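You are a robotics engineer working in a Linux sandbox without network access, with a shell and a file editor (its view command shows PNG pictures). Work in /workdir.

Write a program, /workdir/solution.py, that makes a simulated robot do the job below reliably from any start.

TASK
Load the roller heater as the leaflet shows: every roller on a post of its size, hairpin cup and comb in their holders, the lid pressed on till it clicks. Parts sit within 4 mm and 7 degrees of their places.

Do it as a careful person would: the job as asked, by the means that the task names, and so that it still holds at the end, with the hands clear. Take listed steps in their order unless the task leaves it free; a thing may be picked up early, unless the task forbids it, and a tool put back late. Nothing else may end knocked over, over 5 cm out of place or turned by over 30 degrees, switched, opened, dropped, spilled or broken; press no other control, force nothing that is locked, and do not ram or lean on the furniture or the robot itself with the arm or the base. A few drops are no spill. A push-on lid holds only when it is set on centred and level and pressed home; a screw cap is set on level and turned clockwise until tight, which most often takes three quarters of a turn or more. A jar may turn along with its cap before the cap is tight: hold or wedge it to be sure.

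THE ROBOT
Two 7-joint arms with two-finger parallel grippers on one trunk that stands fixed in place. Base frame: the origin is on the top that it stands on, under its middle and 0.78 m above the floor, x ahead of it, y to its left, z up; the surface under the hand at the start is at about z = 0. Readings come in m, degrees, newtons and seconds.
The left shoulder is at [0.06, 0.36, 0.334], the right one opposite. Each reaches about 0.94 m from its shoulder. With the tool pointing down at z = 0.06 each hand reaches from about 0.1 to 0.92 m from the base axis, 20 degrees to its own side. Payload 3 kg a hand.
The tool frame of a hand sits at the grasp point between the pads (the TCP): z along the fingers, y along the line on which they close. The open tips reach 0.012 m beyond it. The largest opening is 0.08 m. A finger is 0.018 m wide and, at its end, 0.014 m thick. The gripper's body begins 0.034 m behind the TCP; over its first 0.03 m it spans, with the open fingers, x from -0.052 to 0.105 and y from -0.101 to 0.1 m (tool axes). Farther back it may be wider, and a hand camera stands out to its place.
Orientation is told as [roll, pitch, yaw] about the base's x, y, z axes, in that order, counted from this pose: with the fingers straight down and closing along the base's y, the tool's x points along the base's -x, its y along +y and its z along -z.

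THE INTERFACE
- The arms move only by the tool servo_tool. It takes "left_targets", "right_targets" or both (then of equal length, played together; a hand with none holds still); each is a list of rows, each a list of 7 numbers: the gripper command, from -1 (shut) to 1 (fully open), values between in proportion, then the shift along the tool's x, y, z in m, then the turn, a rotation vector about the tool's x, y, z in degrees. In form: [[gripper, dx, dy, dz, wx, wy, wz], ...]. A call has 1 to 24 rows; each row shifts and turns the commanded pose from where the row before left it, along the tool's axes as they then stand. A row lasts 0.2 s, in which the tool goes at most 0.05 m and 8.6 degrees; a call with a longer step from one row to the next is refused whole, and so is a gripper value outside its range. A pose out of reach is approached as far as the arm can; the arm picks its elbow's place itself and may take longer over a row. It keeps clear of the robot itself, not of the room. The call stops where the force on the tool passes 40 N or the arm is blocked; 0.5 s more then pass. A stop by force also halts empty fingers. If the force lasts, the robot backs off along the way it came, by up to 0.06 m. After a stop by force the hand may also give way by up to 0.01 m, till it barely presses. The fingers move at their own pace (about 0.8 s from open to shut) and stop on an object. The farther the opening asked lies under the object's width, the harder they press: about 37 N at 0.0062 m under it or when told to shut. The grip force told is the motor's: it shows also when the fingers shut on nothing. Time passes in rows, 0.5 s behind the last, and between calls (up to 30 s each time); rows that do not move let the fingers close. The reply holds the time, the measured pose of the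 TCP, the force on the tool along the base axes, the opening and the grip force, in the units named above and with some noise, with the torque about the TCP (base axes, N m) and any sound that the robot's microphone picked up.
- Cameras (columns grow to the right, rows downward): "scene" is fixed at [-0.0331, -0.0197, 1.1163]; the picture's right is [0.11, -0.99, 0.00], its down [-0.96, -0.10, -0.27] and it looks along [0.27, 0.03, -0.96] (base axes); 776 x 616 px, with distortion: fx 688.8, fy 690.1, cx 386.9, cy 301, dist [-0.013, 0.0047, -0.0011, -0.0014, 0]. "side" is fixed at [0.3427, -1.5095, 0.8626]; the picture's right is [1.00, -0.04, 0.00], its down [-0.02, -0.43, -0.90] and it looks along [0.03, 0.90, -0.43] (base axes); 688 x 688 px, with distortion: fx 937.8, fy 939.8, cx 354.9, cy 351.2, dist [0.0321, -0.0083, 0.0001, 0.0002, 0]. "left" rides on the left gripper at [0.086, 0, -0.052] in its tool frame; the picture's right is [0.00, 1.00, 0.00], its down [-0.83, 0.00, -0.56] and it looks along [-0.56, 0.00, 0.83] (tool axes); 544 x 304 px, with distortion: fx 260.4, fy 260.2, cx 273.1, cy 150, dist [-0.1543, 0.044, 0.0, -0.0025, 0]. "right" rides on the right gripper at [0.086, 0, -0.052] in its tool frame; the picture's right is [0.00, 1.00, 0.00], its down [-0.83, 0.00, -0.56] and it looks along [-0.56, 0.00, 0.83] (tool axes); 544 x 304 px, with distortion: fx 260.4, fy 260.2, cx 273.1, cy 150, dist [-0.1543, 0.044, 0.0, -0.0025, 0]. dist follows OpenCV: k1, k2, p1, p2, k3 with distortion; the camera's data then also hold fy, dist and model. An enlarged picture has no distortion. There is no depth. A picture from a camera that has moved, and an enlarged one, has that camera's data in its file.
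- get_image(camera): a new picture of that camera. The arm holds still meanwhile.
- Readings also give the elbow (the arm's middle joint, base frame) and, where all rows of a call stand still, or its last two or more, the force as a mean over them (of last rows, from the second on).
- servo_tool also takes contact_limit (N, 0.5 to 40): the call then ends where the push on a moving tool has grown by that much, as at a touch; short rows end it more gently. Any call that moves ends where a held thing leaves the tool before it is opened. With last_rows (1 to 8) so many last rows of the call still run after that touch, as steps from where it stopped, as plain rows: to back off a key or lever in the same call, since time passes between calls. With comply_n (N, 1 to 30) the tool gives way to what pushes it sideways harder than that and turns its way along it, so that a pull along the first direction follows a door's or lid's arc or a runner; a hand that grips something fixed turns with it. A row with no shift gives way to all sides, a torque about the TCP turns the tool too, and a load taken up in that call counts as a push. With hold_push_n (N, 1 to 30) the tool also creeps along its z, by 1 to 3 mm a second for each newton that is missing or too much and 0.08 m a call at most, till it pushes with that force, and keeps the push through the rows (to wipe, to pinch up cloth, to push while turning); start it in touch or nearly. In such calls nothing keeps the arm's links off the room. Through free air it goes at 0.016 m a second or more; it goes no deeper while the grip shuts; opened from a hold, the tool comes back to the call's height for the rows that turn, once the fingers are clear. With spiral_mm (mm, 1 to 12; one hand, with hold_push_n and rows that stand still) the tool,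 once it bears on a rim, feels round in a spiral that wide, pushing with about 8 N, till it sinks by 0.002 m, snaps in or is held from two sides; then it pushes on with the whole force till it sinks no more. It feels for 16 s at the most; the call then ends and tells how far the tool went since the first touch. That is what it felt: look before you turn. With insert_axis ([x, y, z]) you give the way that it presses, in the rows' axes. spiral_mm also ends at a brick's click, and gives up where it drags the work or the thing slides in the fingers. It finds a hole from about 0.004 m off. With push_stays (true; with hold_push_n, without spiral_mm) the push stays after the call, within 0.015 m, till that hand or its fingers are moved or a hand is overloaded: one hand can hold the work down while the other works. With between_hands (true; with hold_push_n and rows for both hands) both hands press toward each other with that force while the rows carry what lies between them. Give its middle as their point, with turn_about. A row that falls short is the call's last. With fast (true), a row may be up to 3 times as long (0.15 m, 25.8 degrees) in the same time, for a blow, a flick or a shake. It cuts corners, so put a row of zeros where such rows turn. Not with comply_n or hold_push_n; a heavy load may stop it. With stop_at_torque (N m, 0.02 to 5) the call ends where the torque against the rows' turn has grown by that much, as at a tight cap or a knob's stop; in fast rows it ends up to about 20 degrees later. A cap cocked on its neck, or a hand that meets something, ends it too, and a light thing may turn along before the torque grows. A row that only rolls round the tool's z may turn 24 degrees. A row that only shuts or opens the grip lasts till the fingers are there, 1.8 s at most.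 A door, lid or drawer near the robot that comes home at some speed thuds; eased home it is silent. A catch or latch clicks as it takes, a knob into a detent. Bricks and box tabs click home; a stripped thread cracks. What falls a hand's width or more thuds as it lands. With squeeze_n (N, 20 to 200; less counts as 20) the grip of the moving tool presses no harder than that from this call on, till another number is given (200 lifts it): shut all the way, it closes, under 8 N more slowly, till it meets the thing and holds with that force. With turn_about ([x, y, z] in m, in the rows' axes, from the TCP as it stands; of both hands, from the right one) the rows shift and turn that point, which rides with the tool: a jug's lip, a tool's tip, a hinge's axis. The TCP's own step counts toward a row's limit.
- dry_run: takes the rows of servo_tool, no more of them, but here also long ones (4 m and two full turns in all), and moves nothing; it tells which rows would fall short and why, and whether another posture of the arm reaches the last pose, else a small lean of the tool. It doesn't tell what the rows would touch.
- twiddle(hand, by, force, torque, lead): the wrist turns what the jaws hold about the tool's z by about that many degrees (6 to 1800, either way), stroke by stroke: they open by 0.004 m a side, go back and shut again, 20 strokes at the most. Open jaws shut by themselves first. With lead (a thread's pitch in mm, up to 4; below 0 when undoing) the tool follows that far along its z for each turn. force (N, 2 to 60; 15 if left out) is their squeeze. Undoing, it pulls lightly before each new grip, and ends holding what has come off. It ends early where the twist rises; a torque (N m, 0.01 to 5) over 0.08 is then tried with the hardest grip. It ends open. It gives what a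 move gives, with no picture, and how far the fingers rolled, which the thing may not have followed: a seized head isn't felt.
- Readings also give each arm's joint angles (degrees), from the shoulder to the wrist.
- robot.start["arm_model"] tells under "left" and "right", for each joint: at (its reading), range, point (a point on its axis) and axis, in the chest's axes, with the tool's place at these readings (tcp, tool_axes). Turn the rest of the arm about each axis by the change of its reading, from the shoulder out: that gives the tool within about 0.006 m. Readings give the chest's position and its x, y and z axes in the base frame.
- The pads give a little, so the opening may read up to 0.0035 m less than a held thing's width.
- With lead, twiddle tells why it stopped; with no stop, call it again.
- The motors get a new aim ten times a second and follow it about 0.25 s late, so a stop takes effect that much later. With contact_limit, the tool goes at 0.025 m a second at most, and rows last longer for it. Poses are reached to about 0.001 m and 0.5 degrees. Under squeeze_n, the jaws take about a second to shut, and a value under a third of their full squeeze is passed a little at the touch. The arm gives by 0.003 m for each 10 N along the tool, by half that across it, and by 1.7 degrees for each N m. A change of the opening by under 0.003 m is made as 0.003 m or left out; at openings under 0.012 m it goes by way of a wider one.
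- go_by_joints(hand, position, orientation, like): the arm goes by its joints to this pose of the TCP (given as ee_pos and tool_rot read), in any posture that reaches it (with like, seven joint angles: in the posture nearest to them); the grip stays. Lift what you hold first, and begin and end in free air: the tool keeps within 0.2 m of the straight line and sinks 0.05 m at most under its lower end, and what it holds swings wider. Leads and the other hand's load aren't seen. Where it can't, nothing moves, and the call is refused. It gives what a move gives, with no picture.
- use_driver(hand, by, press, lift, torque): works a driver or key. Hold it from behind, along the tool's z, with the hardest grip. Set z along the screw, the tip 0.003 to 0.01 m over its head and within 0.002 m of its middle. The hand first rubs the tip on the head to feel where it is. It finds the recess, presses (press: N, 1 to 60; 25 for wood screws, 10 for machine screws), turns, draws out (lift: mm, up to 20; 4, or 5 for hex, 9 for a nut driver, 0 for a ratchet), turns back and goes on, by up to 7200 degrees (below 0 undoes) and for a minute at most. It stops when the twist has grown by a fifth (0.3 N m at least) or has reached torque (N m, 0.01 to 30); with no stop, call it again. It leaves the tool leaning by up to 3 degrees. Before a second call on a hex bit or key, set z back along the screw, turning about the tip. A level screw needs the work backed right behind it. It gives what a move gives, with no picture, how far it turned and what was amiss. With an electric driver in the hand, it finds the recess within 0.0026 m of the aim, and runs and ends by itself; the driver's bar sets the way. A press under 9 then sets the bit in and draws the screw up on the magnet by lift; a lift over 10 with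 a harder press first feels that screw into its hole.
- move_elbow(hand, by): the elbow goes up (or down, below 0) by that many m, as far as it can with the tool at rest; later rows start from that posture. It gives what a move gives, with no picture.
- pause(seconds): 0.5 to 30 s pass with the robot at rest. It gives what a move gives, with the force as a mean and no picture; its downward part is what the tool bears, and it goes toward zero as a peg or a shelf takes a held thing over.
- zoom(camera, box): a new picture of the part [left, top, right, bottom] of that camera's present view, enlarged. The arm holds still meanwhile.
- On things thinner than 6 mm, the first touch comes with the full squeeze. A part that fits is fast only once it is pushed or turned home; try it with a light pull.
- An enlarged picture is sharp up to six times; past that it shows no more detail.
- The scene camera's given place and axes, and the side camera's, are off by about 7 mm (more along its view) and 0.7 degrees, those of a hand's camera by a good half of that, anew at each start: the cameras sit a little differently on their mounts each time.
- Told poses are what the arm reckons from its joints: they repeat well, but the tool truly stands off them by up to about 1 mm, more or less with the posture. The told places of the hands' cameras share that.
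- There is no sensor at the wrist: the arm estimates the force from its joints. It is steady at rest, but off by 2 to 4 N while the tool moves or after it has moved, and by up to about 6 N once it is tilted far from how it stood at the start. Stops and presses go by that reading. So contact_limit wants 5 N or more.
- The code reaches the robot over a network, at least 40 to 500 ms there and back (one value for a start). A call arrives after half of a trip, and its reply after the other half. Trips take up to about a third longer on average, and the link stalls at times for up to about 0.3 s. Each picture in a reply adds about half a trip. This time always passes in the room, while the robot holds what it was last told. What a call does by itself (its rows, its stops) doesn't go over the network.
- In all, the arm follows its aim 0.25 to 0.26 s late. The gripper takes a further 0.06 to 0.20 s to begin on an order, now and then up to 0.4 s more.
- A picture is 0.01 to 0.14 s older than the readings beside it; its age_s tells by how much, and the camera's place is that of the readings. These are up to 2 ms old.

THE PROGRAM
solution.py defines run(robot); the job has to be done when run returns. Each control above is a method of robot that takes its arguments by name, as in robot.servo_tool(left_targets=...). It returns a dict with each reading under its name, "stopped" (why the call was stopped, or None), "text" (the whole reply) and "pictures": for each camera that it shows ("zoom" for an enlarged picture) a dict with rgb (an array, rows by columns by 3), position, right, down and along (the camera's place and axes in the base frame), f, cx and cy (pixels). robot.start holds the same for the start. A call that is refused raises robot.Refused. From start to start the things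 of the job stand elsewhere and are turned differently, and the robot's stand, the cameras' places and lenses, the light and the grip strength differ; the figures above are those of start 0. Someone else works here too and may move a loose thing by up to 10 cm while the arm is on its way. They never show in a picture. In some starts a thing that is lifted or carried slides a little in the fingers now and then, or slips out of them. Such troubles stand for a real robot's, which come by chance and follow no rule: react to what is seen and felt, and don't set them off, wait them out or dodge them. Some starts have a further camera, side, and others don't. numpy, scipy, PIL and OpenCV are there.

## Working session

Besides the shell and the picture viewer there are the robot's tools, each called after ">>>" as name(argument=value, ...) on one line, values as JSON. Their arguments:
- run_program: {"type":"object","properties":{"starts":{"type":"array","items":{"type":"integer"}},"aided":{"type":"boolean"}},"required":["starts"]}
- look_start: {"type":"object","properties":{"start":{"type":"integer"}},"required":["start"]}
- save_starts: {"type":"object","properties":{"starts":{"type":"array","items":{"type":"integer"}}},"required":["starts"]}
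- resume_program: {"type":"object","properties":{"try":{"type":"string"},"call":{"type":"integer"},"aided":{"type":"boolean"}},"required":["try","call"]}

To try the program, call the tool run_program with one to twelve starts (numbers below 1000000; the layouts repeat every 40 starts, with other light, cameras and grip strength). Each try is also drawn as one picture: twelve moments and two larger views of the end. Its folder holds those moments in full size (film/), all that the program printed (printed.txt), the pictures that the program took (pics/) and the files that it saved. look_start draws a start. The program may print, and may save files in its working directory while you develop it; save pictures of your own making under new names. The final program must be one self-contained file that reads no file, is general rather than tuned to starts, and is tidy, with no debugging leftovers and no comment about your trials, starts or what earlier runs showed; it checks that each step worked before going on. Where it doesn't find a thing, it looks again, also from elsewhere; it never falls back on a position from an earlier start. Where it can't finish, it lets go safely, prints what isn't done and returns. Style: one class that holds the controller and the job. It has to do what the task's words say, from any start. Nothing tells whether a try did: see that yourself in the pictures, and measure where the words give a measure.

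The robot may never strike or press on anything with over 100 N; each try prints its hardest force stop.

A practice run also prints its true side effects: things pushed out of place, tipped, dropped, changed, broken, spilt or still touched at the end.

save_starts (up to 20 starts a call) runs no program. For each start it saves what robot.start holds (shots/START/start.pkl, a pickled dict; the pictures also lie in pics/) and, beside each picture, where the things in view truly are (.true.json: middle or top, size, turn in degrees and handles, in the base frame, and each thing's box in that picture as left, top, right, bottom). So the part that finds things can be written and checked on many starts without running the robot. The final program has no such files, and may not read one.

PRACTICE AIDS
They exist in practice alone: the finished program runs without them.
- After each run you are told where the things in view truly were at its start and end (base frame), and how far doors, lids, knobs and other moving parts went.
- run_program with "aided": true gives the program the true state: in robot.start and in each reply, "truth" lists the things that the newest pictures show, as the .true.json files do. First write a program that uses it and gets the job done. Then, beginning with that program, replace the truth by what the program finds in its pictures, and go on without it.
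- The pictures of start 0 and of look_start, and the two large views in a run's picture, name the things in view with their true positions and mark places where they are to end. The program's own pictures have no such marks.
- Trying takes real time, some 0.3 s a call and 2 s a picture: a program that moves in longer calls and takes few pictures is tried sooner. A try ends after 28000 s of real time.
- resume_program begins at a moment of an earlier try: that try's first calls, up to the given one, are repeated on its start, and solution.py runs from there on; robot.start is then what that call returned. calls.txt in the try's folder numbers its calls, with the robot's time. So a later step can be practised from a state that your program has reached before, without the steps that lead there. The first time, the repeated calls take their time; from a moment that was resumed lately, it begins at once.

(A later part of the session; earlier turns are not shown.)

>>> run_program(starts=[202,205,206,207,208,212,213,214,215,216,217,218])

```text
start 202: the program ran to its end; ended at 571 s after 391 calls; force stops 0; side effects: none; picture: runs/022_start202/film.png
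truly, at the start (base frame, m): roller heater middle [0.345, 0.09, 0.052], turned -90.0 degrees; large hair roller middle [0.26, -0.249, 0.04], turned -90.0 degrees; large hair roller middle [0.332, -0.105, 0.04], turned -90.0 degrees; large hair roller middle [0.404, -0.177, 0.04], turned -90.0 degrees; large hair roller middle [0.476, -0.105, 0.04], turned -90.0 degrees; medium hair roller middle [0.163, -0.064, 0.016], turned 89.0 degrees; medium hair roller middle [0.34, -0.343, 0.04], turned 127.0 degrees; medium hair roller middle [0.476, -0.177, 0.04], turned -90.0 degrees; small hair roller middle [0.195, 0.013, 0.031], turned -114.0 degrees; small hair roller middle [0.332, -0.177, 0.04], turned -90.0 degrees; small hair roller middle [0.197, -0.198, 0.031], turned -107.0 degrees; hairpin cup middle [0.404, -0.249, 0.032], turned -90.0 degrees; setting comb middle [0.26, 0.37, 0.029], turned -90.0 degrees; clear heater lid middle [0.405, 0.392, 0.062], turned -90.0 degrees; leaflet middle [0.66, 0.09, 0.133], turned -90.0 degrees; iron heat dial middle [0.495, -0.435, 0.085], turned to 0.0 degrees (shut 0.0, open 270.0)
truly, at the end (base frame, m): roller heater middle [0.345, 0.09, 0.052], turned -90.0 degrees; large hair roller middle [0.417, 0.183, 0.081], turned -60.0 degrees; large hair roller middle [0.418, 0.121, 0.081], turned -75.0 degrees; large hair roller middle [0.417, -0.003, 0.081], turned -45.0 degrees; large hair roller middle [0.417, 0.06, 0.081], turned -106.0 degrees; medium hair roller middle [0.362, 0.069, 0.081], turned -106.0 degrees; medium hair roller middle [0.363, 0.126, 0.081], turned 172.0 degrees; medium hair roller middle [0.363, 0.183, 0.081], turned 60.0 degrees; small hair roller middle [0.313, 0.183, 0.081], turned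 126.0 degrees; small hair roller middle [0.313, 0.069, 0.081], turned -16.0 degrees; small hair roller middle [0.313, 0.125, 0.081], turned -32.0 degrees; hairpin cup middle [0.336, 0.004, 0.073], turned -45.0 degrees; setting comb middle [0.259, 0.134, 0.063], turned -90.0 degrees; clear heater lid middle [0.367, 0.09, 0.096], turned 90.0 degrees; case lid middle [0.639, -0.8, 0.282], turned to 102.0 degrees (shut 0.0, open 102.0)
truly, parts that move: iron heat dial turns from 0 (shut) to 270 (open) degrees: 0 at the start, 0 to 0 on the way, 0 at the end; case lid turns from 0 (shut) to 102 (open) degrees: 102 at the start, 102 to 102 on the way, 102 at the end
The heater is loaded and its lid has clicked.

start 205: the program ran to its end; ended at 682 s after 429 calls; force stops 0; side effects: none; picture: runs/022_start205/film.png
truly, at the start (base frame, m): roller heater middle [0.345, 0.14, 0.052], turned -90.0 degrees; large hair roller middle [0.26, -0.199, 0.04], turned -90.0 degrees; large hair roller middle [0.164, -0.212, 0.02], turned 96.0 degrees; large hair roller middle [0.404, -0.127, 0.04], turned -90.0 degrees; large hair roller middle [0.476, -0.055, 0.04], turned -90.0 degrees; medium hair roller middle [0.164, 0.11, 0.016], turned -84.0 degrees; medium hair roller middle [0.332, -0.199, 0.04], turned -90.0 degrees; medium hair roller middle [0.476, -0.127, 0.04], turned -90.0 degrees; small hair roller middle [0.318, -0.289, 0.04], turned 152.0 degrees; small hair roller middle [0.169, -0.092, 0.012], turned -89.0 degrees; small hair roller middle [0.404, -0.055, 0.04], turned -90.0 degrees; hairpin cup middle [0.404, -0.199, 0.032], turned -90.0 degrees; setting comb middle [0.26, 0.42, 0.029], turned -90.0 degrees; clear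 heater lid middle [0.405, 0.442, 0.062], turned -90.0 degrees; leaflet middle [0.66, 0.14, 0.133], turned -90.0 degrees; green felt board middle [0.375, 0.14, 0.011], turned -90.0 degrees
truly, at the end (base frame, m): roller heater middle [0.345, 0.14, 0.052], turned -90.0 degrees; large hair roller middle [0.417, 0.232, 0.081], turned 29.0 degrees; large hair roller middle [0.417, 0.046, 0.081], turned 165.0 degrees; large hair roller middle [0.418, 0.17, 0.081], turned 0.0 degrees; large hair roller middle [0.418, 0.109, 0.081], turned -30.0 degrees; medium hair roller middle [0.362, 0.119, 0.081], turned -64.0 degrees; medium hair roller middle [0.364, 0.232, 0.081], turned 15.0 degrees; medium hair roller middle [0.363, 0.175, 0.081], turned 45.0 degrees; small hair roller middle [0.312, 0.119, 0.081], turned -162.0 degrees; small hair roller middle [0.312, 0.176, 0.081], turned 69.0 degrees; small hair roller middle [0.313, 0.233, 0.081], turned 15.0 degrees; hairpin cup middle [0.337, 0.054, 0.073], turned -46.0 degrees; setting comb middle [0.259, 0.184, 0.063], turned -90.0 degrees; clear heater lid middle [0.367, 0.14, 0.096], turned 90.0 degrees; case lid middle [0.639, -0.75, 0.282], turned to 102.0 degrees (shut 0.0, open 102.0)
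truly, parts that move: case lid turns from 0 (shut) to 102 (open) degrees: 102 at the start, 102 to 102 on the way, 102 at the end; iron heat dial turns from 0 (shut) to 270 (open) degrees: 0 at the start, 0 to 0 on the way, 0 at the end
The heater is loaded and its lid has clicked.

start 206: the program ran to its end; ended at 555 s after 397 calls; force stops 0; side effects: none; picture: runs/022_start206/film.png
truly, at the start (base frame, m): roller heater middle [0.345, 0.04, 0.052], turned -90.0 degrees; large hair roller middle [0.26, -0.299, 0.04], turned -90.0 degrees; large hair roller middle [0.332, -0.155, 0.04], turned -90.0 degrees; large hair roller middle [0.404, -0.227, 0.04], turned -90.0 degrees; large hair roller middle [0.476, -0.155, 0.04], turned -90.0 degrees; medium hair roller middle [0.171, -0.158, 0.016], turned -98.0 degrees; medium hair roller middle [0.332, -0.388, 0.04], turned -34.0 degrees; medium hair roller middle [0.448, -0.389, 0.04], turned 24.0 degrees; small hair roller middle [0.397, -0.388, 0.04], turned -5.0 degrees; small hair roller middle [0.176, -0.079, 0.012], turned 91.0 degrees; small hair roller middle [0.404, -0.155, 0.04], turned -90.0 degrees; hairpin cup middle [0.404, -0.299, 0.032], turned -90.0 degrees; setting comb middle [0.26, 0.32, 0.029], turned -90.0 degrees; clear heater lid middle [0.405, 0.342, 0.062], turned -90.0 degrees; leaflet middle [0.66, 0.04, 0.133], turned -90.0 degrees; iron heat dial middle [0.495, -0.485, 0.085], turned to 0.0 degrees (shut 0.0, open 270.0)
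truly, at the end (base frame, m): roller heater middle [0.345, 0.04, 0.052], turned -90.0 degrees; large hair roller middle [0.417, -0.053, 0.081], turned -45.0 degrees; large hair roller middle [0.418, 0.133, 0.081], turned -90.0 degrees; large hair roller middle [0.417, 0.009, 0.081], turned -75.0 degrees; large hair roller middle [0.417, 0.071, 0.081], turned -45.0 degrees; medium hair roller middle [0.363, 0.019, 0.081], turned -159.0 degrees; medium hair roller middle [0.364, 0.075, 0.081], turned -3.0 degrees; medium hair roller middle [0.363, 0.132, 0.081], turned 128.0 degrees; small hair roller middle [0.312, 0.075, 0.081], turned 130.0 degrees; small hair roller middle [0.312, 0.019, 0.081], turned 26.0 degrees; small hair roller middle [0.312, 0.133, 0.081], turned -74.0 degrees; hairpin cup middle [0.337, -0.047, 0.073], turned -44.0 degrees; setting comb middle [0.259, 0.086, 0.063], turned -90.0 degrees; clear heater lid middle [0.367, 0.04, 0.096], turned -90.0 degrees; case lid middle [0.639, -0.85, 0.282], turned to 102.0 degrees (shut 0.0, open 102.0)
truly, parts that move: iron heat dial turns from 0 (shut) to 270 (open) degrees: 0 at the start, 0 to 0 on the way, 0 at the end; case lid turns from 0 (shut) to 102 (open) degrees: 102 at the start, 102 to 102 on the way, 102 at the end
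The heater is loaded and its lid has clicked.

start 207: the program ran to its end; ended at 1700 s after 1074 calls; force stops 0; side effects: hr comb is still touched; picture: runs/022_start207/film.png
truly, at the start (base frame, m): roller heater middle [0.345, 0.09, 0.052], turned -90.0 degrees; large hair roller middle [0.26, -0.249, 0.04], turned -90.0 degrees; large hair roller middle [0.332, -0.105, 0.04], turned -90.0 degrees; large hair roller middle [0.404, -0.177, 0.04], turned -90.0 degrees; large hair roller middle [0.476, -0.105, 0.04], turned -90.0 degrees; medium hair roller middle [0.26, -0.105, 0.04], turned -90.0 degrees; medium hair roller middle [0.172, -0.159, 0.016], turned 80.0 degrees; medium hair roller middle [0.476, -0.177, 0.04], turned -90.0 degrees; small hair roller middle [0.26, -0.177, 0.04], turned -90.0 degrees; small hair roller middle [0.195, -0.298, 0.031], turned 8.0 degrees; small hair roller middle [0.404, -0.105, 0.04], turned -90.0 degrees; hairpin cup middle [0.404, -0.249, 0.032], turned -90.0 degrees; setting comb middle [0.26, 0.37, 0.029], turned -90.0 degrees; clear heater lid middle [0.405, 0.392, 0.062], turned -90.0 degrees; iron heat dial middle [0.495, -0.435, 0.085], turned to 0.0 degrees (shut 0.0, open 270.0); leaflet middle [0.66, 0.09, 0.133], turned -90.0 degrees
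truly, at the end (base frame, m): roller heater middle [0.345, 0.09, 0.052], turned -90.0 degrees; large hair roller middle [0.418, -0.003, 0.081], turned -60.0 degrees; large hair roller middle [0.418, 0.183, 0.081], turned -90.0 degrees; large hair roller middle [0.418, 0.058, 0.081], turned -74.0 degrees; large hair roller middle [0.417, 0.121, 0.081], turned -105.0 degrees; medium hair roller middle [0.363, 0.126, 0.081], turned -15.0 degrees; medium hair roller middle [0.364, 0.069, 0.081], turned -99.0 degrees; medium hair roller middle [0.363, 0.182, 0.081], turned -45.0 degrees; small hair roller middle [0.313, 0.126, 0.081], turned -15.0 degrees; small hair roller middle [0.312, 0.069, 0.081], turned 84.0 degrees; small hair roller middle [0.313, 0.183, 0.081], turned -89.0 degrees; hairpin cup middle [0.338, 0.003, 0.073], turned -44.0 degrees; setting comb middle [0.269, -0.195, 0.029], turned -78.0 degrees; clear heater lid middle [0.462, 0.4, 0.062], turned -90.0 degrees; green felt board middle [0.375, 0.09, 0.011], turned -90.0 degrees; silicone iron rest middle [0.48, -0.435, 0.003], turned 0.0 degrees
truly, parts that move: iron heat dial turns from 0 (shut) to 270 (open) degrees: 0 at the start, 0 to 0 on the way, 0 at the end; case lid turns from 0 (shut) to 102 (open) degrees: 102 at the start, 102 to 102 on the way, 102 at the end; left hasp turns from 0 (shut) to 100 (open) degrees: 100 at the start, 100 to 100 on the way, 100 at the end
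  CAUGHT comb
  CAUGHT comb
  CAUGHT comb
  CAUGHT comb
  CAUGHT comb
  CAUGHT comb
  CAUGHT comb
  CAUGHT comb
  CAUGHT comb
  CAUGHT comb
  CAUGHT comb
  CAUGHT comb
  CAUGHT comb
Setback: the comb part does not go into its seat
  CAUGHT comb
  CAUGHT comb
Setback: one end of the comb has stayed up
Setback: the comb part is not as it was
Traceback (most recent call last):
RuntimeError: watchdog

start 208: the program ran to its end; ended at 1172 s after 674 calls; force stops 4, the hardest at 73 N; side effects: hr large2 is still touched; picture: runs/022_start208/film.png
truly, at the start (base frame, m): roller heater middle [0.352, 0.099, 0.052], turned -90.0 degrees; large hair roller middle [0.268, -0.24, 0.04], turned -90.0 degrees; large hair roller middle [0.339, -0.096, 0.04], turned -90.0 degrees; large hair roller middle [0.412, -0.168, 0.04], turned -90.0 degrees; large hair roller middle [0.483, -0.095, 0.04], turned -90.0 degrees; medium hair roller middle [0.195, -0.026, 0.031], turned -61.0 degrees; medium hair roller middle [0.256, -0.337, 0.04], turned -142.0 degrees; medium hair roller middle [0.484, -0.167, 0.04], turned -90.0 degrees; small hair roller middle [0.187, -0.243, 0.012], turned 90.0 degrees; small hair roller middle [0.398, -0.321, 0.04], turned -92.0 degrees; small hair roller middle [0.411, -0.096, 0.04], turned -90.0 degrees; hairpin cup middle [0.412, -0.24, 0.032], turned -90.0 degrees; setting comb middle [0.266, 0.379, 0.029], turned -90.0 degrees; clear heater lid middle [0.411, 0.401, 0.062], turned -90.0 degrees; leaflet middle [0.66, 0.09, 0.133], turned -90.0 degrees; iron heat dial middle [0.495, -0.435, 0.085], turned to 0.0 degrees (shut 0.0, open 270.0)
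truly, at the end (base frame, m): roller heater middle [0.352, 0.099, 0.052], turned -90.0 degrees; large hair roller middle [0.425, 0.13, 0.081], turned -15.0 degrees; large hair roller middle [0.424, 0.192, 0.081], turned -89.0 degrees; large hair roller middle [0.399, 0.589, 0.523], turned 4.0 degrees; large hair roller middle [0.425, 0.068, 0.081], turned -105.0 degrees; medium hair roller middle [0.37, 0.078, 0.081], turned 32.0 degrees; medium hair roller middle [0.37, 0.192, 0.081], turned 8.0 degrees; medium hair roller middle [0.37, 0.134, 0.081], turned 45.0 degrees; small hair roller middle [0.322, -0.135, 0.021], turned -30.0 degrees; small hair roller middle [0.319, 0.134, 0.081], turned 28.0 degrees; small hair roller middle [0.32, 0.192, 0.081], turned -172.0 degrees; hairpin cup middle [0.412, -0.24, 0.032], turned -90.0 degrees; setting comb middle [0.266, 0.379, 0.029], turned -90.0 degrees; clear heater lid middle [0.411, 0.401, 0.062], turned -90.0 degrees; case lid middle [0.639, -0.8, 0.282], turned to 102.0 degrees (shut 0.0, open 102.0)
truly, parts that move: iron heat dial turns from 0 (shut) to 270 (open) degrees: 0 at the start, 0 to 0 on the way, 0 at the end; case lid turns from 0 (shut) to 102 (open) degrees: 102 at the start, 102 to 102 on the way, 102 at the end; left hasp turns from 0 (shut) to 100 (open) degrees: 100 at the start, 100 to 100 on the way, 100 at the end
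Setback: the large part slipped out of the right hand
Setback: the large part slipped out of the right hand
Setback: the medium part is not as it was
Setback: the left hand ended 16 mm from its goal (None)
Setback: the left hand ended 18 mm from its goal (None)
Setback: the left hand ended 18 mm from its goal (None)
Setback: the left hand ended 3 mm from its goal (stopped in row 2 (left hand): the force on the tool passed its limit at 40 N (the readings are from after the s
Setback: the left hand ended 17 mm from its goal (None)
Setback: the left hand ended 15 mm from its goal (None)
Setback: the left hand ended 3 mm from its goal (stopped in row 3 (left hand): the force on the tool passed its limit at 73 N (the readings are from after the s
Setback: the left hand ended 18 mm from its goal (stopped in row 1 (left hand): the force on the tool passed its limit at 48 N (the readings are from after the 
Setback: the small part slipped out of the right hand
Setback: the left hand ended 16 mm from its goal (None)
Setback: the left hand ended 4 mm from its goal (None)
Setback: the left hand ended 13 mm from its goal (None)
Setback: the left hand ended 13 mm from its goal (stopped in row 1 (left hand): the force on the tool passed its limit at 46 N (the readings are from after the 
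Setback: the small part slipped out of the right hand
Setback: the small part is not as it was
Setback: the small part is not as it was
Setback: the small part is not as it was
Setback: the left hand ended 14 mm from its goal (None)
Setback: the left hand ended 6 mm from its goal (None)
Not loaded: large (1), small (1), cup (1), comb (1), lid (1)

start 212: the program ran to its end; ended at 690 s after 472 calls; force stops 0; side effects: none; picture: runs/022_start212/film.png
truly, at the start (base frame, m): roller heater middle [0.345, 0.09, 0.052], turned -90.0 degrees; large hair roller middle [0.26, -0.249, 0.04], turned -90.0 degrees; large hair roller middle [0.332, -0.105, 0.04], turned -90.0 degrees; large hair roller middle [0.404, -0.177, 0.04], turned -90.0 degrees; large hair roller middle [0.298, -0.347, 0.04], turned 130.0 degrees; medium hair roller middle [0.178, -0.249, 0.016], turned -87.0 degrees; medium hair roller middle [0.171, -0.217, 0.016], turned -89.0 degrees; medium hair roller middle [0.476, -0.177, 0.04], turned -90.0 degrees; small hair roller middle [0.26, -0.177, 0.04], turned -90.0 degrees; small hair roller middle [0.332, -0.177, 0.04], turned -90.0 degrees; small hair roller middle [0.404, -0.105, 0.04], turned -90.0 degrees; hairpin cup middle [0.404, -0.249, 0.032], turned -90.0 degrees; setting comb middle [0.26, 0.37, 0.029], turned -90.0 degrees; clear heater lid middle [0.405, 0.392, 0.062], turned -90.0 degrees; leaflet middle [0.66, 0.09, 0.133], turned -90.0 degrees; iron heat dial middle [0.495, -0.435, 0.085], turned to 0.0 degrees (shut 0.0, open 270.0)
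truly, at the end (base frame, m): roller heater middle [0.345, 0.09, 0.052], turned -90.0 degrees; large hair roller middle [0.418, 0.122, 0.081], turned -45.0 degrees; large hair roller middle [0.418, 0.182, 0.081], turned -60.0 degrees; large hair roller middle [0.418, -0.004, 0.081], turned -60.0 degrees; large hair roller middle [0.418, 0.06, 0.081], turned 144.0 degrees; medium hair roller middle [0.363, 0.069, 0.081], turned 7.0 degrees; medium hair roller middle [0.363, 0.127, 0.081], turned 156.0 degrees; medium hair roller middle [0.363, 0.183, 0.081], turned -60.0 degrees; small hair roller middle [0.312, 0.127, 0.081], turned -1.0 degrees; small hair roller middle [0.312, 0.07, 0.081], turned -15.0 degrees; small hair roller middle [0.311, 0.182, 0.081], turned -75.0 degrees; hairpin cup middle [0.337, 0.004, 0.073], turned -44.0 degrees; setting comb middle [0.26, 0.136, 0.063], turned -90.0 degrees; clear heater lid middle [0.367, 0.09, 0.096], turned -90.0 degrees; case lid middle [0.639, -0.8, 0.282], turned to 102.0 degrees (shut 0.0, open 102.0)
truly, parts that move: iron heat dial turns from 0 (shut) to 270 (open) degrees: 0 at the start, 0 to 0 on the way, 0 at the end; case lid turns from 0 (shut) to 102 (open) degrees: 102 at the start, 102 to 102 on the way, 102 at the end
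Setback: no way to take the medium part
Setback: no way to take the medium part
Setback: no room for the fingers at the medium part
Setback: no way to take the medium part
Setback: the lid part is not as it was
The heater is loaded and its lid has clicked.

start 213: the program ran to its end; ended at 648 s after 454 calls; force stops 0; side effects: none; picture: runs/022_start213/film.png
truly, at the start (base frame, m): roller heater middle [0.341, 0.098, 0.052], turned -90.0 degrees; large hair roller middle [0.253, -0.24, 0.04], turned -90.0 degrees; large hair roller middle [0.326, -0.097, 0.04], turned -90.0 degrees; large hair roller middle [0.398, -0.169, 0.04], turned -90.0 degrees; large hair roller middle [0.47, -0.098, 0.04], turned -90.0 degrees; medium hair roller middle [0.166, -0.044, 0.016], turned 99.0 degrees; medium hair roller middle [0.359, -0.334, 0.04], turned -57.0 degrees; medium hair roller middle [0.168, -0.265, 0.016], turned 85.0 degrees; small hair roller middle [0.254, -0.168, 0.04], turned -90.0 degrees; small hair roller middle [0.273, -0.335, 0.04], turned -65.0 degrees; small hair roller middle [0.398, -0.097, 0.04], turned -90.0 degrees; hairpin cup middle [0.397, -0.241, 0.032], turned -90.0 degrees; setting comb middle [0.257, 0.379, 0.029], turned -90.0 degrees; clear heater lid middle [0.403, 0.4, 0.062], turned -90.0 degrees; leaflet middle [0.66, 0.09, 0.133], turned -90.0 degrees; iron heat dial middle [0.495, -0.435, 0.085], turned to 0.0 degrees (shut 0.0, open 270.0)
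truly, at the end (base frame, m): roller heater middle [0.341, 0.098, 0.052], turned -90.0 degrees; large hair roller middle [0.414, 0.128, 0.081], turned -46.0 degrees; large hair roller middle [0.413, 0.19, 0.081], turned -90.0 degrees; large hair roller middle [0.413, 0.066, 0.081], turned -75.0 degrees; large hair roller middle [0.413, 0.004, 0.081], turned -31.0 degrees; medium hair roller middle [0.359, 0.135, 0.081], turned -33.0 degrees; medium hair roller middle [0.36, 0.19, 0.081], turned 18.0 degrees; medium hair roller middle [0.358, 0.076, 0.081], turned -15.0 degrees; small hair roller middle [0.308, 0.077, 0.081], turned -1.0 degrees; small hair roller middle [0.309, 0.135, 0.081], turned -20.0 degrees; small hair roller middle [0.309, 0.191, 0.081], turned -75.0 degrees; hairpin cup middle [0.332, 0.012, 0.073], turned -46.0 degrees; setting comb middle [0.255, 0.144, 0.063], turned -90.0 degrees; clear heater lid middle [0.363, 0.098, 0.096], turned 90.0 degrees; case lid middle [0.639, -0.8, 0.282], turned to 102.0 degrees (shut 0.0, open 102.0)
truly, parts that move: iron heat dial turns from 0 (shut) to 270 (open) degrees: 0 at the start, 0 to 0 on the way, 0 at the end; case lid turns from 0 (shut) to 102 (open) degrees: 102 at the start, 102 to 102 on the way, 102 at the end
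  CAUGHT comb
  CAUGHT comb
  CAUGHT comb
  CAUGHT comb
  CAUGHT comb
  CAUGHT comb
  CAUGHT comb
  CAUGHT comb
  CAUGHT comb
  CAUGHT comb
  CAUGHT comb
  CAUGHT comb
The heater is loaded and its lid has clicked.

start 214: the program ran to its end; ended at 1181 s after 887 calls; force stops 0; side effects: none; picture: runs/022_start214/film.png
truly, at the start (base frame, m): roller heater middle [0.322, 0.05, 0.052], turned -93.0 degrees; large hair roller middle [0.219, -0.284, 0.04], turned -93.0 degrees; large hair roller middle [0.298, -0.144, 0.04], turned -93.0 degrees; large hair roller middle [0.366, -0.22, 0.04], turned -93.0 degrees; large hair roller middle [0.442, -0.152, 0.04], turned -93.0 degrees; medium hair roller middle [0.203, -0.377, 0.04], turned 151.0 degrees; medium hair roller middle [0.28, -0.375, 0.04], turned 91.0 degrees; medium hair roller middle [0.438, -0.224, 0.04], turned -93.0 degrees; small hair roller middle [0.223, -0.212, 0.04], turned -93.0 degrees; small hair roller middle [0.294, -0.216, 0.04], turned -93.0 degrees; small hair roller middle [0.37, -0.148, 0.04], turned -93.0 degrees; hairpin cup middle [0.362, -0.292, 0.032], turned -93.0 degrees; setting comb middle [0.252, 0.334, 0.029], turned -93.0 degrees; clear heater lid middle [0.398, 0.348, 0.062], turned -93.0 degrees; leaflet middle [0.66, 0.04, 0.133], turned -90.0 degrees; iron heat dial middle [0.495, -0.485, 0.085], turned to 0.0 degrees (shut 0.0, open 270.0)
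truly, at the end (base frame, m): roller heater middle [0.322, 0.05, 0.052], turned -93.0 degrees; large hair roller middle [0.389, -0.047, 0.081], turned -51.0 degrees; large hair roller middle [0.399, 0.139, 0.081], turned -51.0 degrees; large hair roller middle [0.396, 0.077, 0.081], turned -81.0 degrees; large hair roller middle [0.393, 0.014, 0.081], turned -96.0 degrees; medium hair roller middle [0.339, 0.028, 0.081], turned 118.0 degrees; medium hair roller middle [0.341, 0.085, 0.081], turned 163.0 degrees; medium hair roller middle [0.345, 0.141, 0.081], turned -52.0 degrees; small hair roller middle [0.287, 0.031, 0.081], turned -6.0 degrees; small hair roller middle [0.291, 0.088, 0.081], turned -21.0 degrees; small hair roller middle [0.294, 0.145, 0.081], turned -76.0 degrees; hairpin cup middle [0.311, -0.035, 0.073], turned -126.0 degrees; setting comb middle [0.239, 0.1, 0.063], turned -93.0 degrees; clear heater lid middle [0.382, 0.354, 0.062], turned -95.0 degrees; case lid middle [0.639, -0.85, 0.282], turned to 102.0 degrees (shut 0.0, open 102.0)
truly, parts that move: iron heat dial turns from 0 (shut) to 270 (open) degrees: 0 at the start, 0 to 0 on the way, 0 at the end; case lid turns from 0 (shut) to 102 (open) degrees: 102 at the start, 102 to 102 on the way, 102 at the end
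Setback: the small part slipped out of the right hand
Setback: no way to take the lid part
Setback: no way to take the lid part
Setback: no way to take the lid part
Setback: no way to take the lid part
Setback: no way to take the lid part
Setback: the lid part slipped out of the left hand
Setback: the lid part slipped out of the left hand
  CAUGHT lid
  CAUGHT lid
  CAUGHT lid
  CAUGHT lid
  CAUGHT lid
  CAUGHT lid
  CAUGHT lid
  CAUGHT lid
  CAUGHT lid
  CAUGHT lid
  CAUGHT lid
  CAUGHT lid
  CAUGHT lid
Setback: the lid part does not go into its seat
Not loaded: lid (1)

start 215: the program ran to its end; ended at 678 s after 478 calls; force stops 0; side effects: none; picture: runs/022_start215/film.png
truly, at the start (base frame, m): roller heater middle [0.348, -0.001, 0.052], turned -90.0 degrees; large hair roller middle [0.265, -0.34, 0.04], turned -90.0 degrees; large hair roller middle [0.336, -0.196, 0.04], turned -90.0 degrees; large hair roller middle [0.409, -0.267, 0.04], turned -90.0 degrees; large hair roller middle [0.48, -0.195, 0.04], turned -90.0 degrees; medium hair roller middle [0.264, -0.196, 0.04], turned -90.0 degrees; medium hair roller middle [0.337, -0.34, 0.04], turned -90.0 degrees; medium hair roller middle [0.481, -0.267, 0.04], turned -90.0 degrees; small hair roller middle [0.197, -0.219, 0.031], turned 92.0 degrees; small hair roller middle [0.337, -0.268, 0.04], turned -90.0 degrees; small hair roller middle [0.408, -0.195, 0.04], turned -90.0 degrees; hairpin cup middle [0.409, -0.339, 0.032], turned -90.0 degrees; setting comb middle [0.261, 0.279, 0.029], turned -90.0 degrees; clear heater lid middle [0.406, 0.302, 0.062], turned -90.0 degrees; leaflet middle [0.66, -0.01, 0.133], turned -90.0 degrees; iron heat dial middle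 [0.495, -0.535, 0.085], turned to 0.0 degrees (shut 0.0, open 270.0)
truly, at the end (base frame, m): roller heater middle [0.348, -0.001, 0.052], turned -90.0 degrees; large hair roller middle [0.42, 0.092, 0.081], turned 16.0 degrees; large hair roller middle [0.419, -0.032, 0.081], turned -165.0 degrees; large hair roller middle [0.42, -0.093, 0.081], turned -55.0 degrees; large hair roller middle [0.42, 0.03, 0.081], turned -152.0 degrees; medium hair roller middle [0.365, 0.092, 0.081], turned 0.0 degrees; medium hair roller middle [0.365, 0.036, 0.081], turned -15.0 degrees; medium hair roller middle [0.365, -0.021, 0.081], turned 45.0 degrees; small hair roller middle [0.314, 0.091, 0.081], turned 152.0 degrees; small hair roller middle [0.314, 0.036, 0.081], turned -31.0 degrees; small hair roller middle [0.315, -0.021, 0.081], turned -73.0 degrees; hairpin cup middle [0.34, -0.086, 0.073], turned -44.0 degrees; setting comb middle [0.262, 0.044, 0.063], turned -90.0 degrees; clear heater lid middle [0.37, -0.001, 0.096], turned -90.0 degrees
truly, parts that move: iron heat dial turns from 0 (shut) to 270 (open) degrees: 0 at the start, 0 to 0 on the way, 0 at the end
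Setback: the large part slipped out of the left hand
Setback: the large part slipped out of the right hand
Setback: the large part is not as it was
Setback: the large part slipped out of the left hand
The heater is loaded and its lid has clicked.

start 216: the program ran to its end; ended at 669 s after 458 calls; force stops 0; side effects: none; picture: runs/022_start216/film.png
truly, at the start (base frame, m): roller heater middle [0.345, 0.09, 0.052], turned -90.0 degrees; large hair roller middle [0.26, -0.249, 0.04], turned -90.0 degrees; large hair roller middle [0.161, -0.058, 0.02], turned -105.0 degrees; large hair roller middle [0.404, -0.177, 0.04], turned -90.0 degrees; large hair roller middle [0.476, -0.105, 0.04], turned -90.0 degrees; medium hair roller middle [0.169, -0.182, 0.016], turned -87.0 degrees; medium hair roller middle [0.332, -0.249, 0.04], turned -90.0 degrees; medium hair roller middle [0.476, -0.177, 0.04], turned -90.0 degrees; small hair roller middle [0.26, -0.177, 0.04], turned -90.0 degrees; small hair roller middle [0.248, -0.333, 0.04], turned -55.0 degrees; small hair roller middle [0.404, -0.105, 0.04], turned -90.0 degrees; hairpin cup middle [0.404, -0.249, 0.032], turned -90.0 degrees; setting comb middle [0.26, 0.37, 0.029], turned -90.0 degrees; clear heater lid middle [0.405, 0.392, 0.062], turned -90.0 degrees; leaflet middle [0.66, 0.09, 0.133], turned -90.0 degrees; iron heat dial middle [0.495, -0.435, 0.085], turned to 0.0 degrees (shut 0.0, open 270.0)
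truly, at the end (base frame, m): roller heater middle [0.345, 0.09, 0.052], turned -90.0 degrees; large hair roller middle [0.418, 0.121, 0.081], turned -90.0 degrees; large hair roller middle [0.418, -0.003, 0.081], turned 62.0 degrees; large hair roller middle [0.418, 0.183, 0.081], turned -59.0 degrees; large hair roller middle [0.417, 0.059, 0.081], turned -75.0 degrees; medium hair roller middle [0.364, 0.184, 0.081], turned 85.0 degrees; medium hair roller middle [0.364, 0.126, 0.081], turned 0.0 degrees; medium hair roller middle [0.363, 0.07, 0.081], turned -89.0 degrees; small hair roller middle [0.313, 0.125, 0.081], turned -109.0 degrees; small hair roller middle [0.313, 0.07, 0.081], turned 64.0 degrees; small hair roller middle [0.312, 0.184, 0.081], turned -103.0 degrees; hairpin cup middle [0.337, 0.003, 0.073], turned -46.0 degrees; setting comb middle [0.26, 0.136, 0.063], turned -90.0 degrees; clear heater lid middle [0.367, 0.09, 0.096], turned 90.0 degrees; case lid middle [0.639, -0.8, 0.282], turned to 102.0 degrees (shut 0.0, open 102.0)
truly, parts that move: iron heat dial turns from 0 (shut) to 270 (open) degrees: 0 at the start, 0 to 0 on the way, 0 at the end; case lid turns from 0 (shut) to 102 (open) degrees: 102 at the start, 102 to 102 on the way, 102 at the end
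Setback: the large part slipped out of the right hand
Setback: the medium part is not as it was
Setback: the small part slipped out of the left hand
  CAUGHT comb
  CAUGHT comb
The heater is loaded and its lid has clicked.

start 217: the program ran to its end; ended at 619 s after 411 calls; force stops 0; side effects: none; picture: runs/022_start217/film.png
truly, at the start (base frame, m): roller heater middle [0.345, 0.09, 0.052], turned -90.0 degrees; large hair roller middle [0.26, -0.249, 0.04], turned -90.0 degrees; large hair roller middle [0.332, -0.105, 0.04], turned -90.0 degrees; large hair roller middle [0.404, -0.177, 0.04], turned -90.0 degrees; large hair roller middle [0.476, -0.105, 0.04], turned -90.0 degrees; medium hair roller middle [0.153, -0.166, 0.031], turned 178.0 degrees; medium hair roller middle [0.332, -0.249, 0.04], turned -90.0 degrees; medium hair roller middle [0.476, -0.177, 0.04], turned -90.0 degrees; small hair roller middle [0.26, -0.177, 0.04], turned -90.0 degrees; small hair roller middle [0.294, -0.339, 0.04], turned -90.0 degrees; small hair roller middle [0.404, -0.105, 0.04], turned -90.0 degrees; hairpin cup middle [0.404, -0.249, 0.032], turned -90.0 degrees; setting comb middle [0.26, 0.37, 0.029], turned -90.0 degrees; clear heater lid middle [0.405, 0.392, 0.062], turned -90.0 degrees; leaflet middle [0.66, 0.09, 0.133], turned -90.0 degrees; iron heat dial middle [0.495, -0.435, 0.085], turned to 0.0 degrees (shut 0.0, open 270.0)
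truly, at the end (base frame, m): roller heater middle [0.345, 0.09, 0.052], turned -90.0 degrees; large hair roller middle [0.418, 0.183, 0.081], turned -90.0 degrees; large hair roller middle [0.417, 0.06, 0.081], turned -90.0 degrees; large hair roller middle [0.417, 0.122, 0.081], turned -75.0 degrees; large hair roller middle [0.418, -0.003, 0.081], turned -60.0 degrees; medium hair roller middle [0.364, 0.183, 0.081], turned -122.0 degrees; medium hair roller middle [0.363, 0.126, 0.081], turned -30.0 degrees; medium hair roller middle [0.363, 0.07, 0.081], turned 45.0 degrees; small hair roller middle [0.312, 0.126, 0.081], turned 0.0 degrees; small hair roller middle [0.313, 0.069, 0.081], turned -30.0 degrees; small hair roller middle [0.312, 0.183, 0.081], turned 16.0 degrees; hairpin cup middle [0.337, 0.004, 0.073], turned -45.0 degrees; setting comb middle [0.259, 0.135, 0.063], turned -90.0 degrees; clear heater lid middle [0.367, 0.09, 0.096], turned 90.0 degrees; case lid middle [0.639, -0.8, 0.282], turned to 102.0 degrees (shut 0.0, open 102.0)
truly, parts that move: iron heat dial turns from 0 (shut) to 270 (open) degrees: 0 at the start, 0 to 0 on the way, 0 at the end; case lid turns from 0 (shut) to 102 (open) degrees: 102 at the start, 102 to 102 on the way, 102 at the end
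  CAUGHT comb
  CAUGHT comb
  CAUGHT comb
  CAUGHT comb
  CAUGHT comb
  CAUGHT comb
  CAUGHT comb
  CAUGHT comb
  CAUGHT comb
  CAUGHT comb
  CAUGHT comb
  CAUGHT comb
The heater is loaded and its lid has clicked.

start 218: the program ran to its end; ended at 685 s after 400 calls; force stops 0; side effects: none; picture: runs/022_start218/film.png
truly, at the start (base frame, m): roller heater middle [0.345, 0.09, 0.052], turned -90.0 degrees; large hair roller middle [0.289, -0.347, 0.04], turned -171.0 degrees; large hair roller middle [0.332, -0.105, 0.04], turned -90.0 degrees; large hair roller middle [0.404, -0.177, 0.04], turned -90.0 degrees; large hair roller middle [0.476, -0.105, 0.04], turned -90.0 degrees; medium hair roller middle [0.26, -0.105, 0.04], turned -90.0 degrees; medium hair roller middle [0.361, -0.339, 0.04], turned -139.0 degrees; medium hair roller middle [0.476, -0.177, 0.04], turned -90.0 degrees; small hair roller middle [0.151, -0.073, 0.031], turned 23.0 degrees; small hair roller middle [0.179, -0.258, 0.012], turned -92.0 degrees; small hair roller middle [0.404, -0.105, 0.04], turned -90.0 degrees; hairpin cup middle [0.404, -0.249, 0.032], turned -90.0 degrees; setting comb middle [0.26, 0.37, 0.029], turned -90.0 degrees; clear heater lid middle [0.405, 0.392, 0.062], turned -90.0 degrees; iron heat dial middle [0.495, -0.435, 0.085], turned to 0.0 degrees (shut 0.0, open 270.0); leaflet middle [0.66, 0.09, 0.133], turned -90.0 degrees
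truly, at the end (base frame, m): roller heater middle [0.345, 0.09, 0.052], turned -90.0 degrees; large hair roller middle [0.418, -0.003, 0.081], turned -65.0 degrees; large hair roller middle [0.417, 0.183, 0.081], turned -90.0 degrees; large hair roller middle [0.418, 0.122, 0.081], turned -75.0 degrees; large hair roller middle [0.418, 0.06, 0.081], turned -105.0 degrees; medium hair roller middle [0.364, 0.126, 0.081], turned 0.0 degrees; medium hair roller middle [0.364, 0.183, 0.081], turned -93.0 degrees; medium hair roller middle [0.364, 0.07, 0.081], turned 45.0 degrees; small hair roller middle [0.313, 0.126, 0.081], turned -157.0 degrees; small hair roller middle [0.313, 0.069, 0.081], turned 145.0 degrees; small hair roller middle [0.312, 0.183, 0.081], turned -74.0 degrees; hairpin cup middle [0.338, 0.004, 0.073], turned -45.0 degrees; setting comb middle [0.26, 0.136, 0.063], turned -90.0 degrees; clear heater lid middle [0.367, 0.09, 0.096], turned 90.0 degrees; case lid middle [0.639, -0.8, 0.282], turned to 102.0 degrees (shut 0.0, open 102.0)
truly, parts that move: iron heat dial turns from 0 (shut) to 270 (open) degrees: 0 at the start, 0 to 0 on the way, 0 at the end; case lid turns from 0 (shut) to 102 (open) degrees: 102 at the start, 102 to 102 on the way, 102 at the end
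  CAUGHT comb
  CAUGHT comb
The heater is loaded and its lid has clicked.
```

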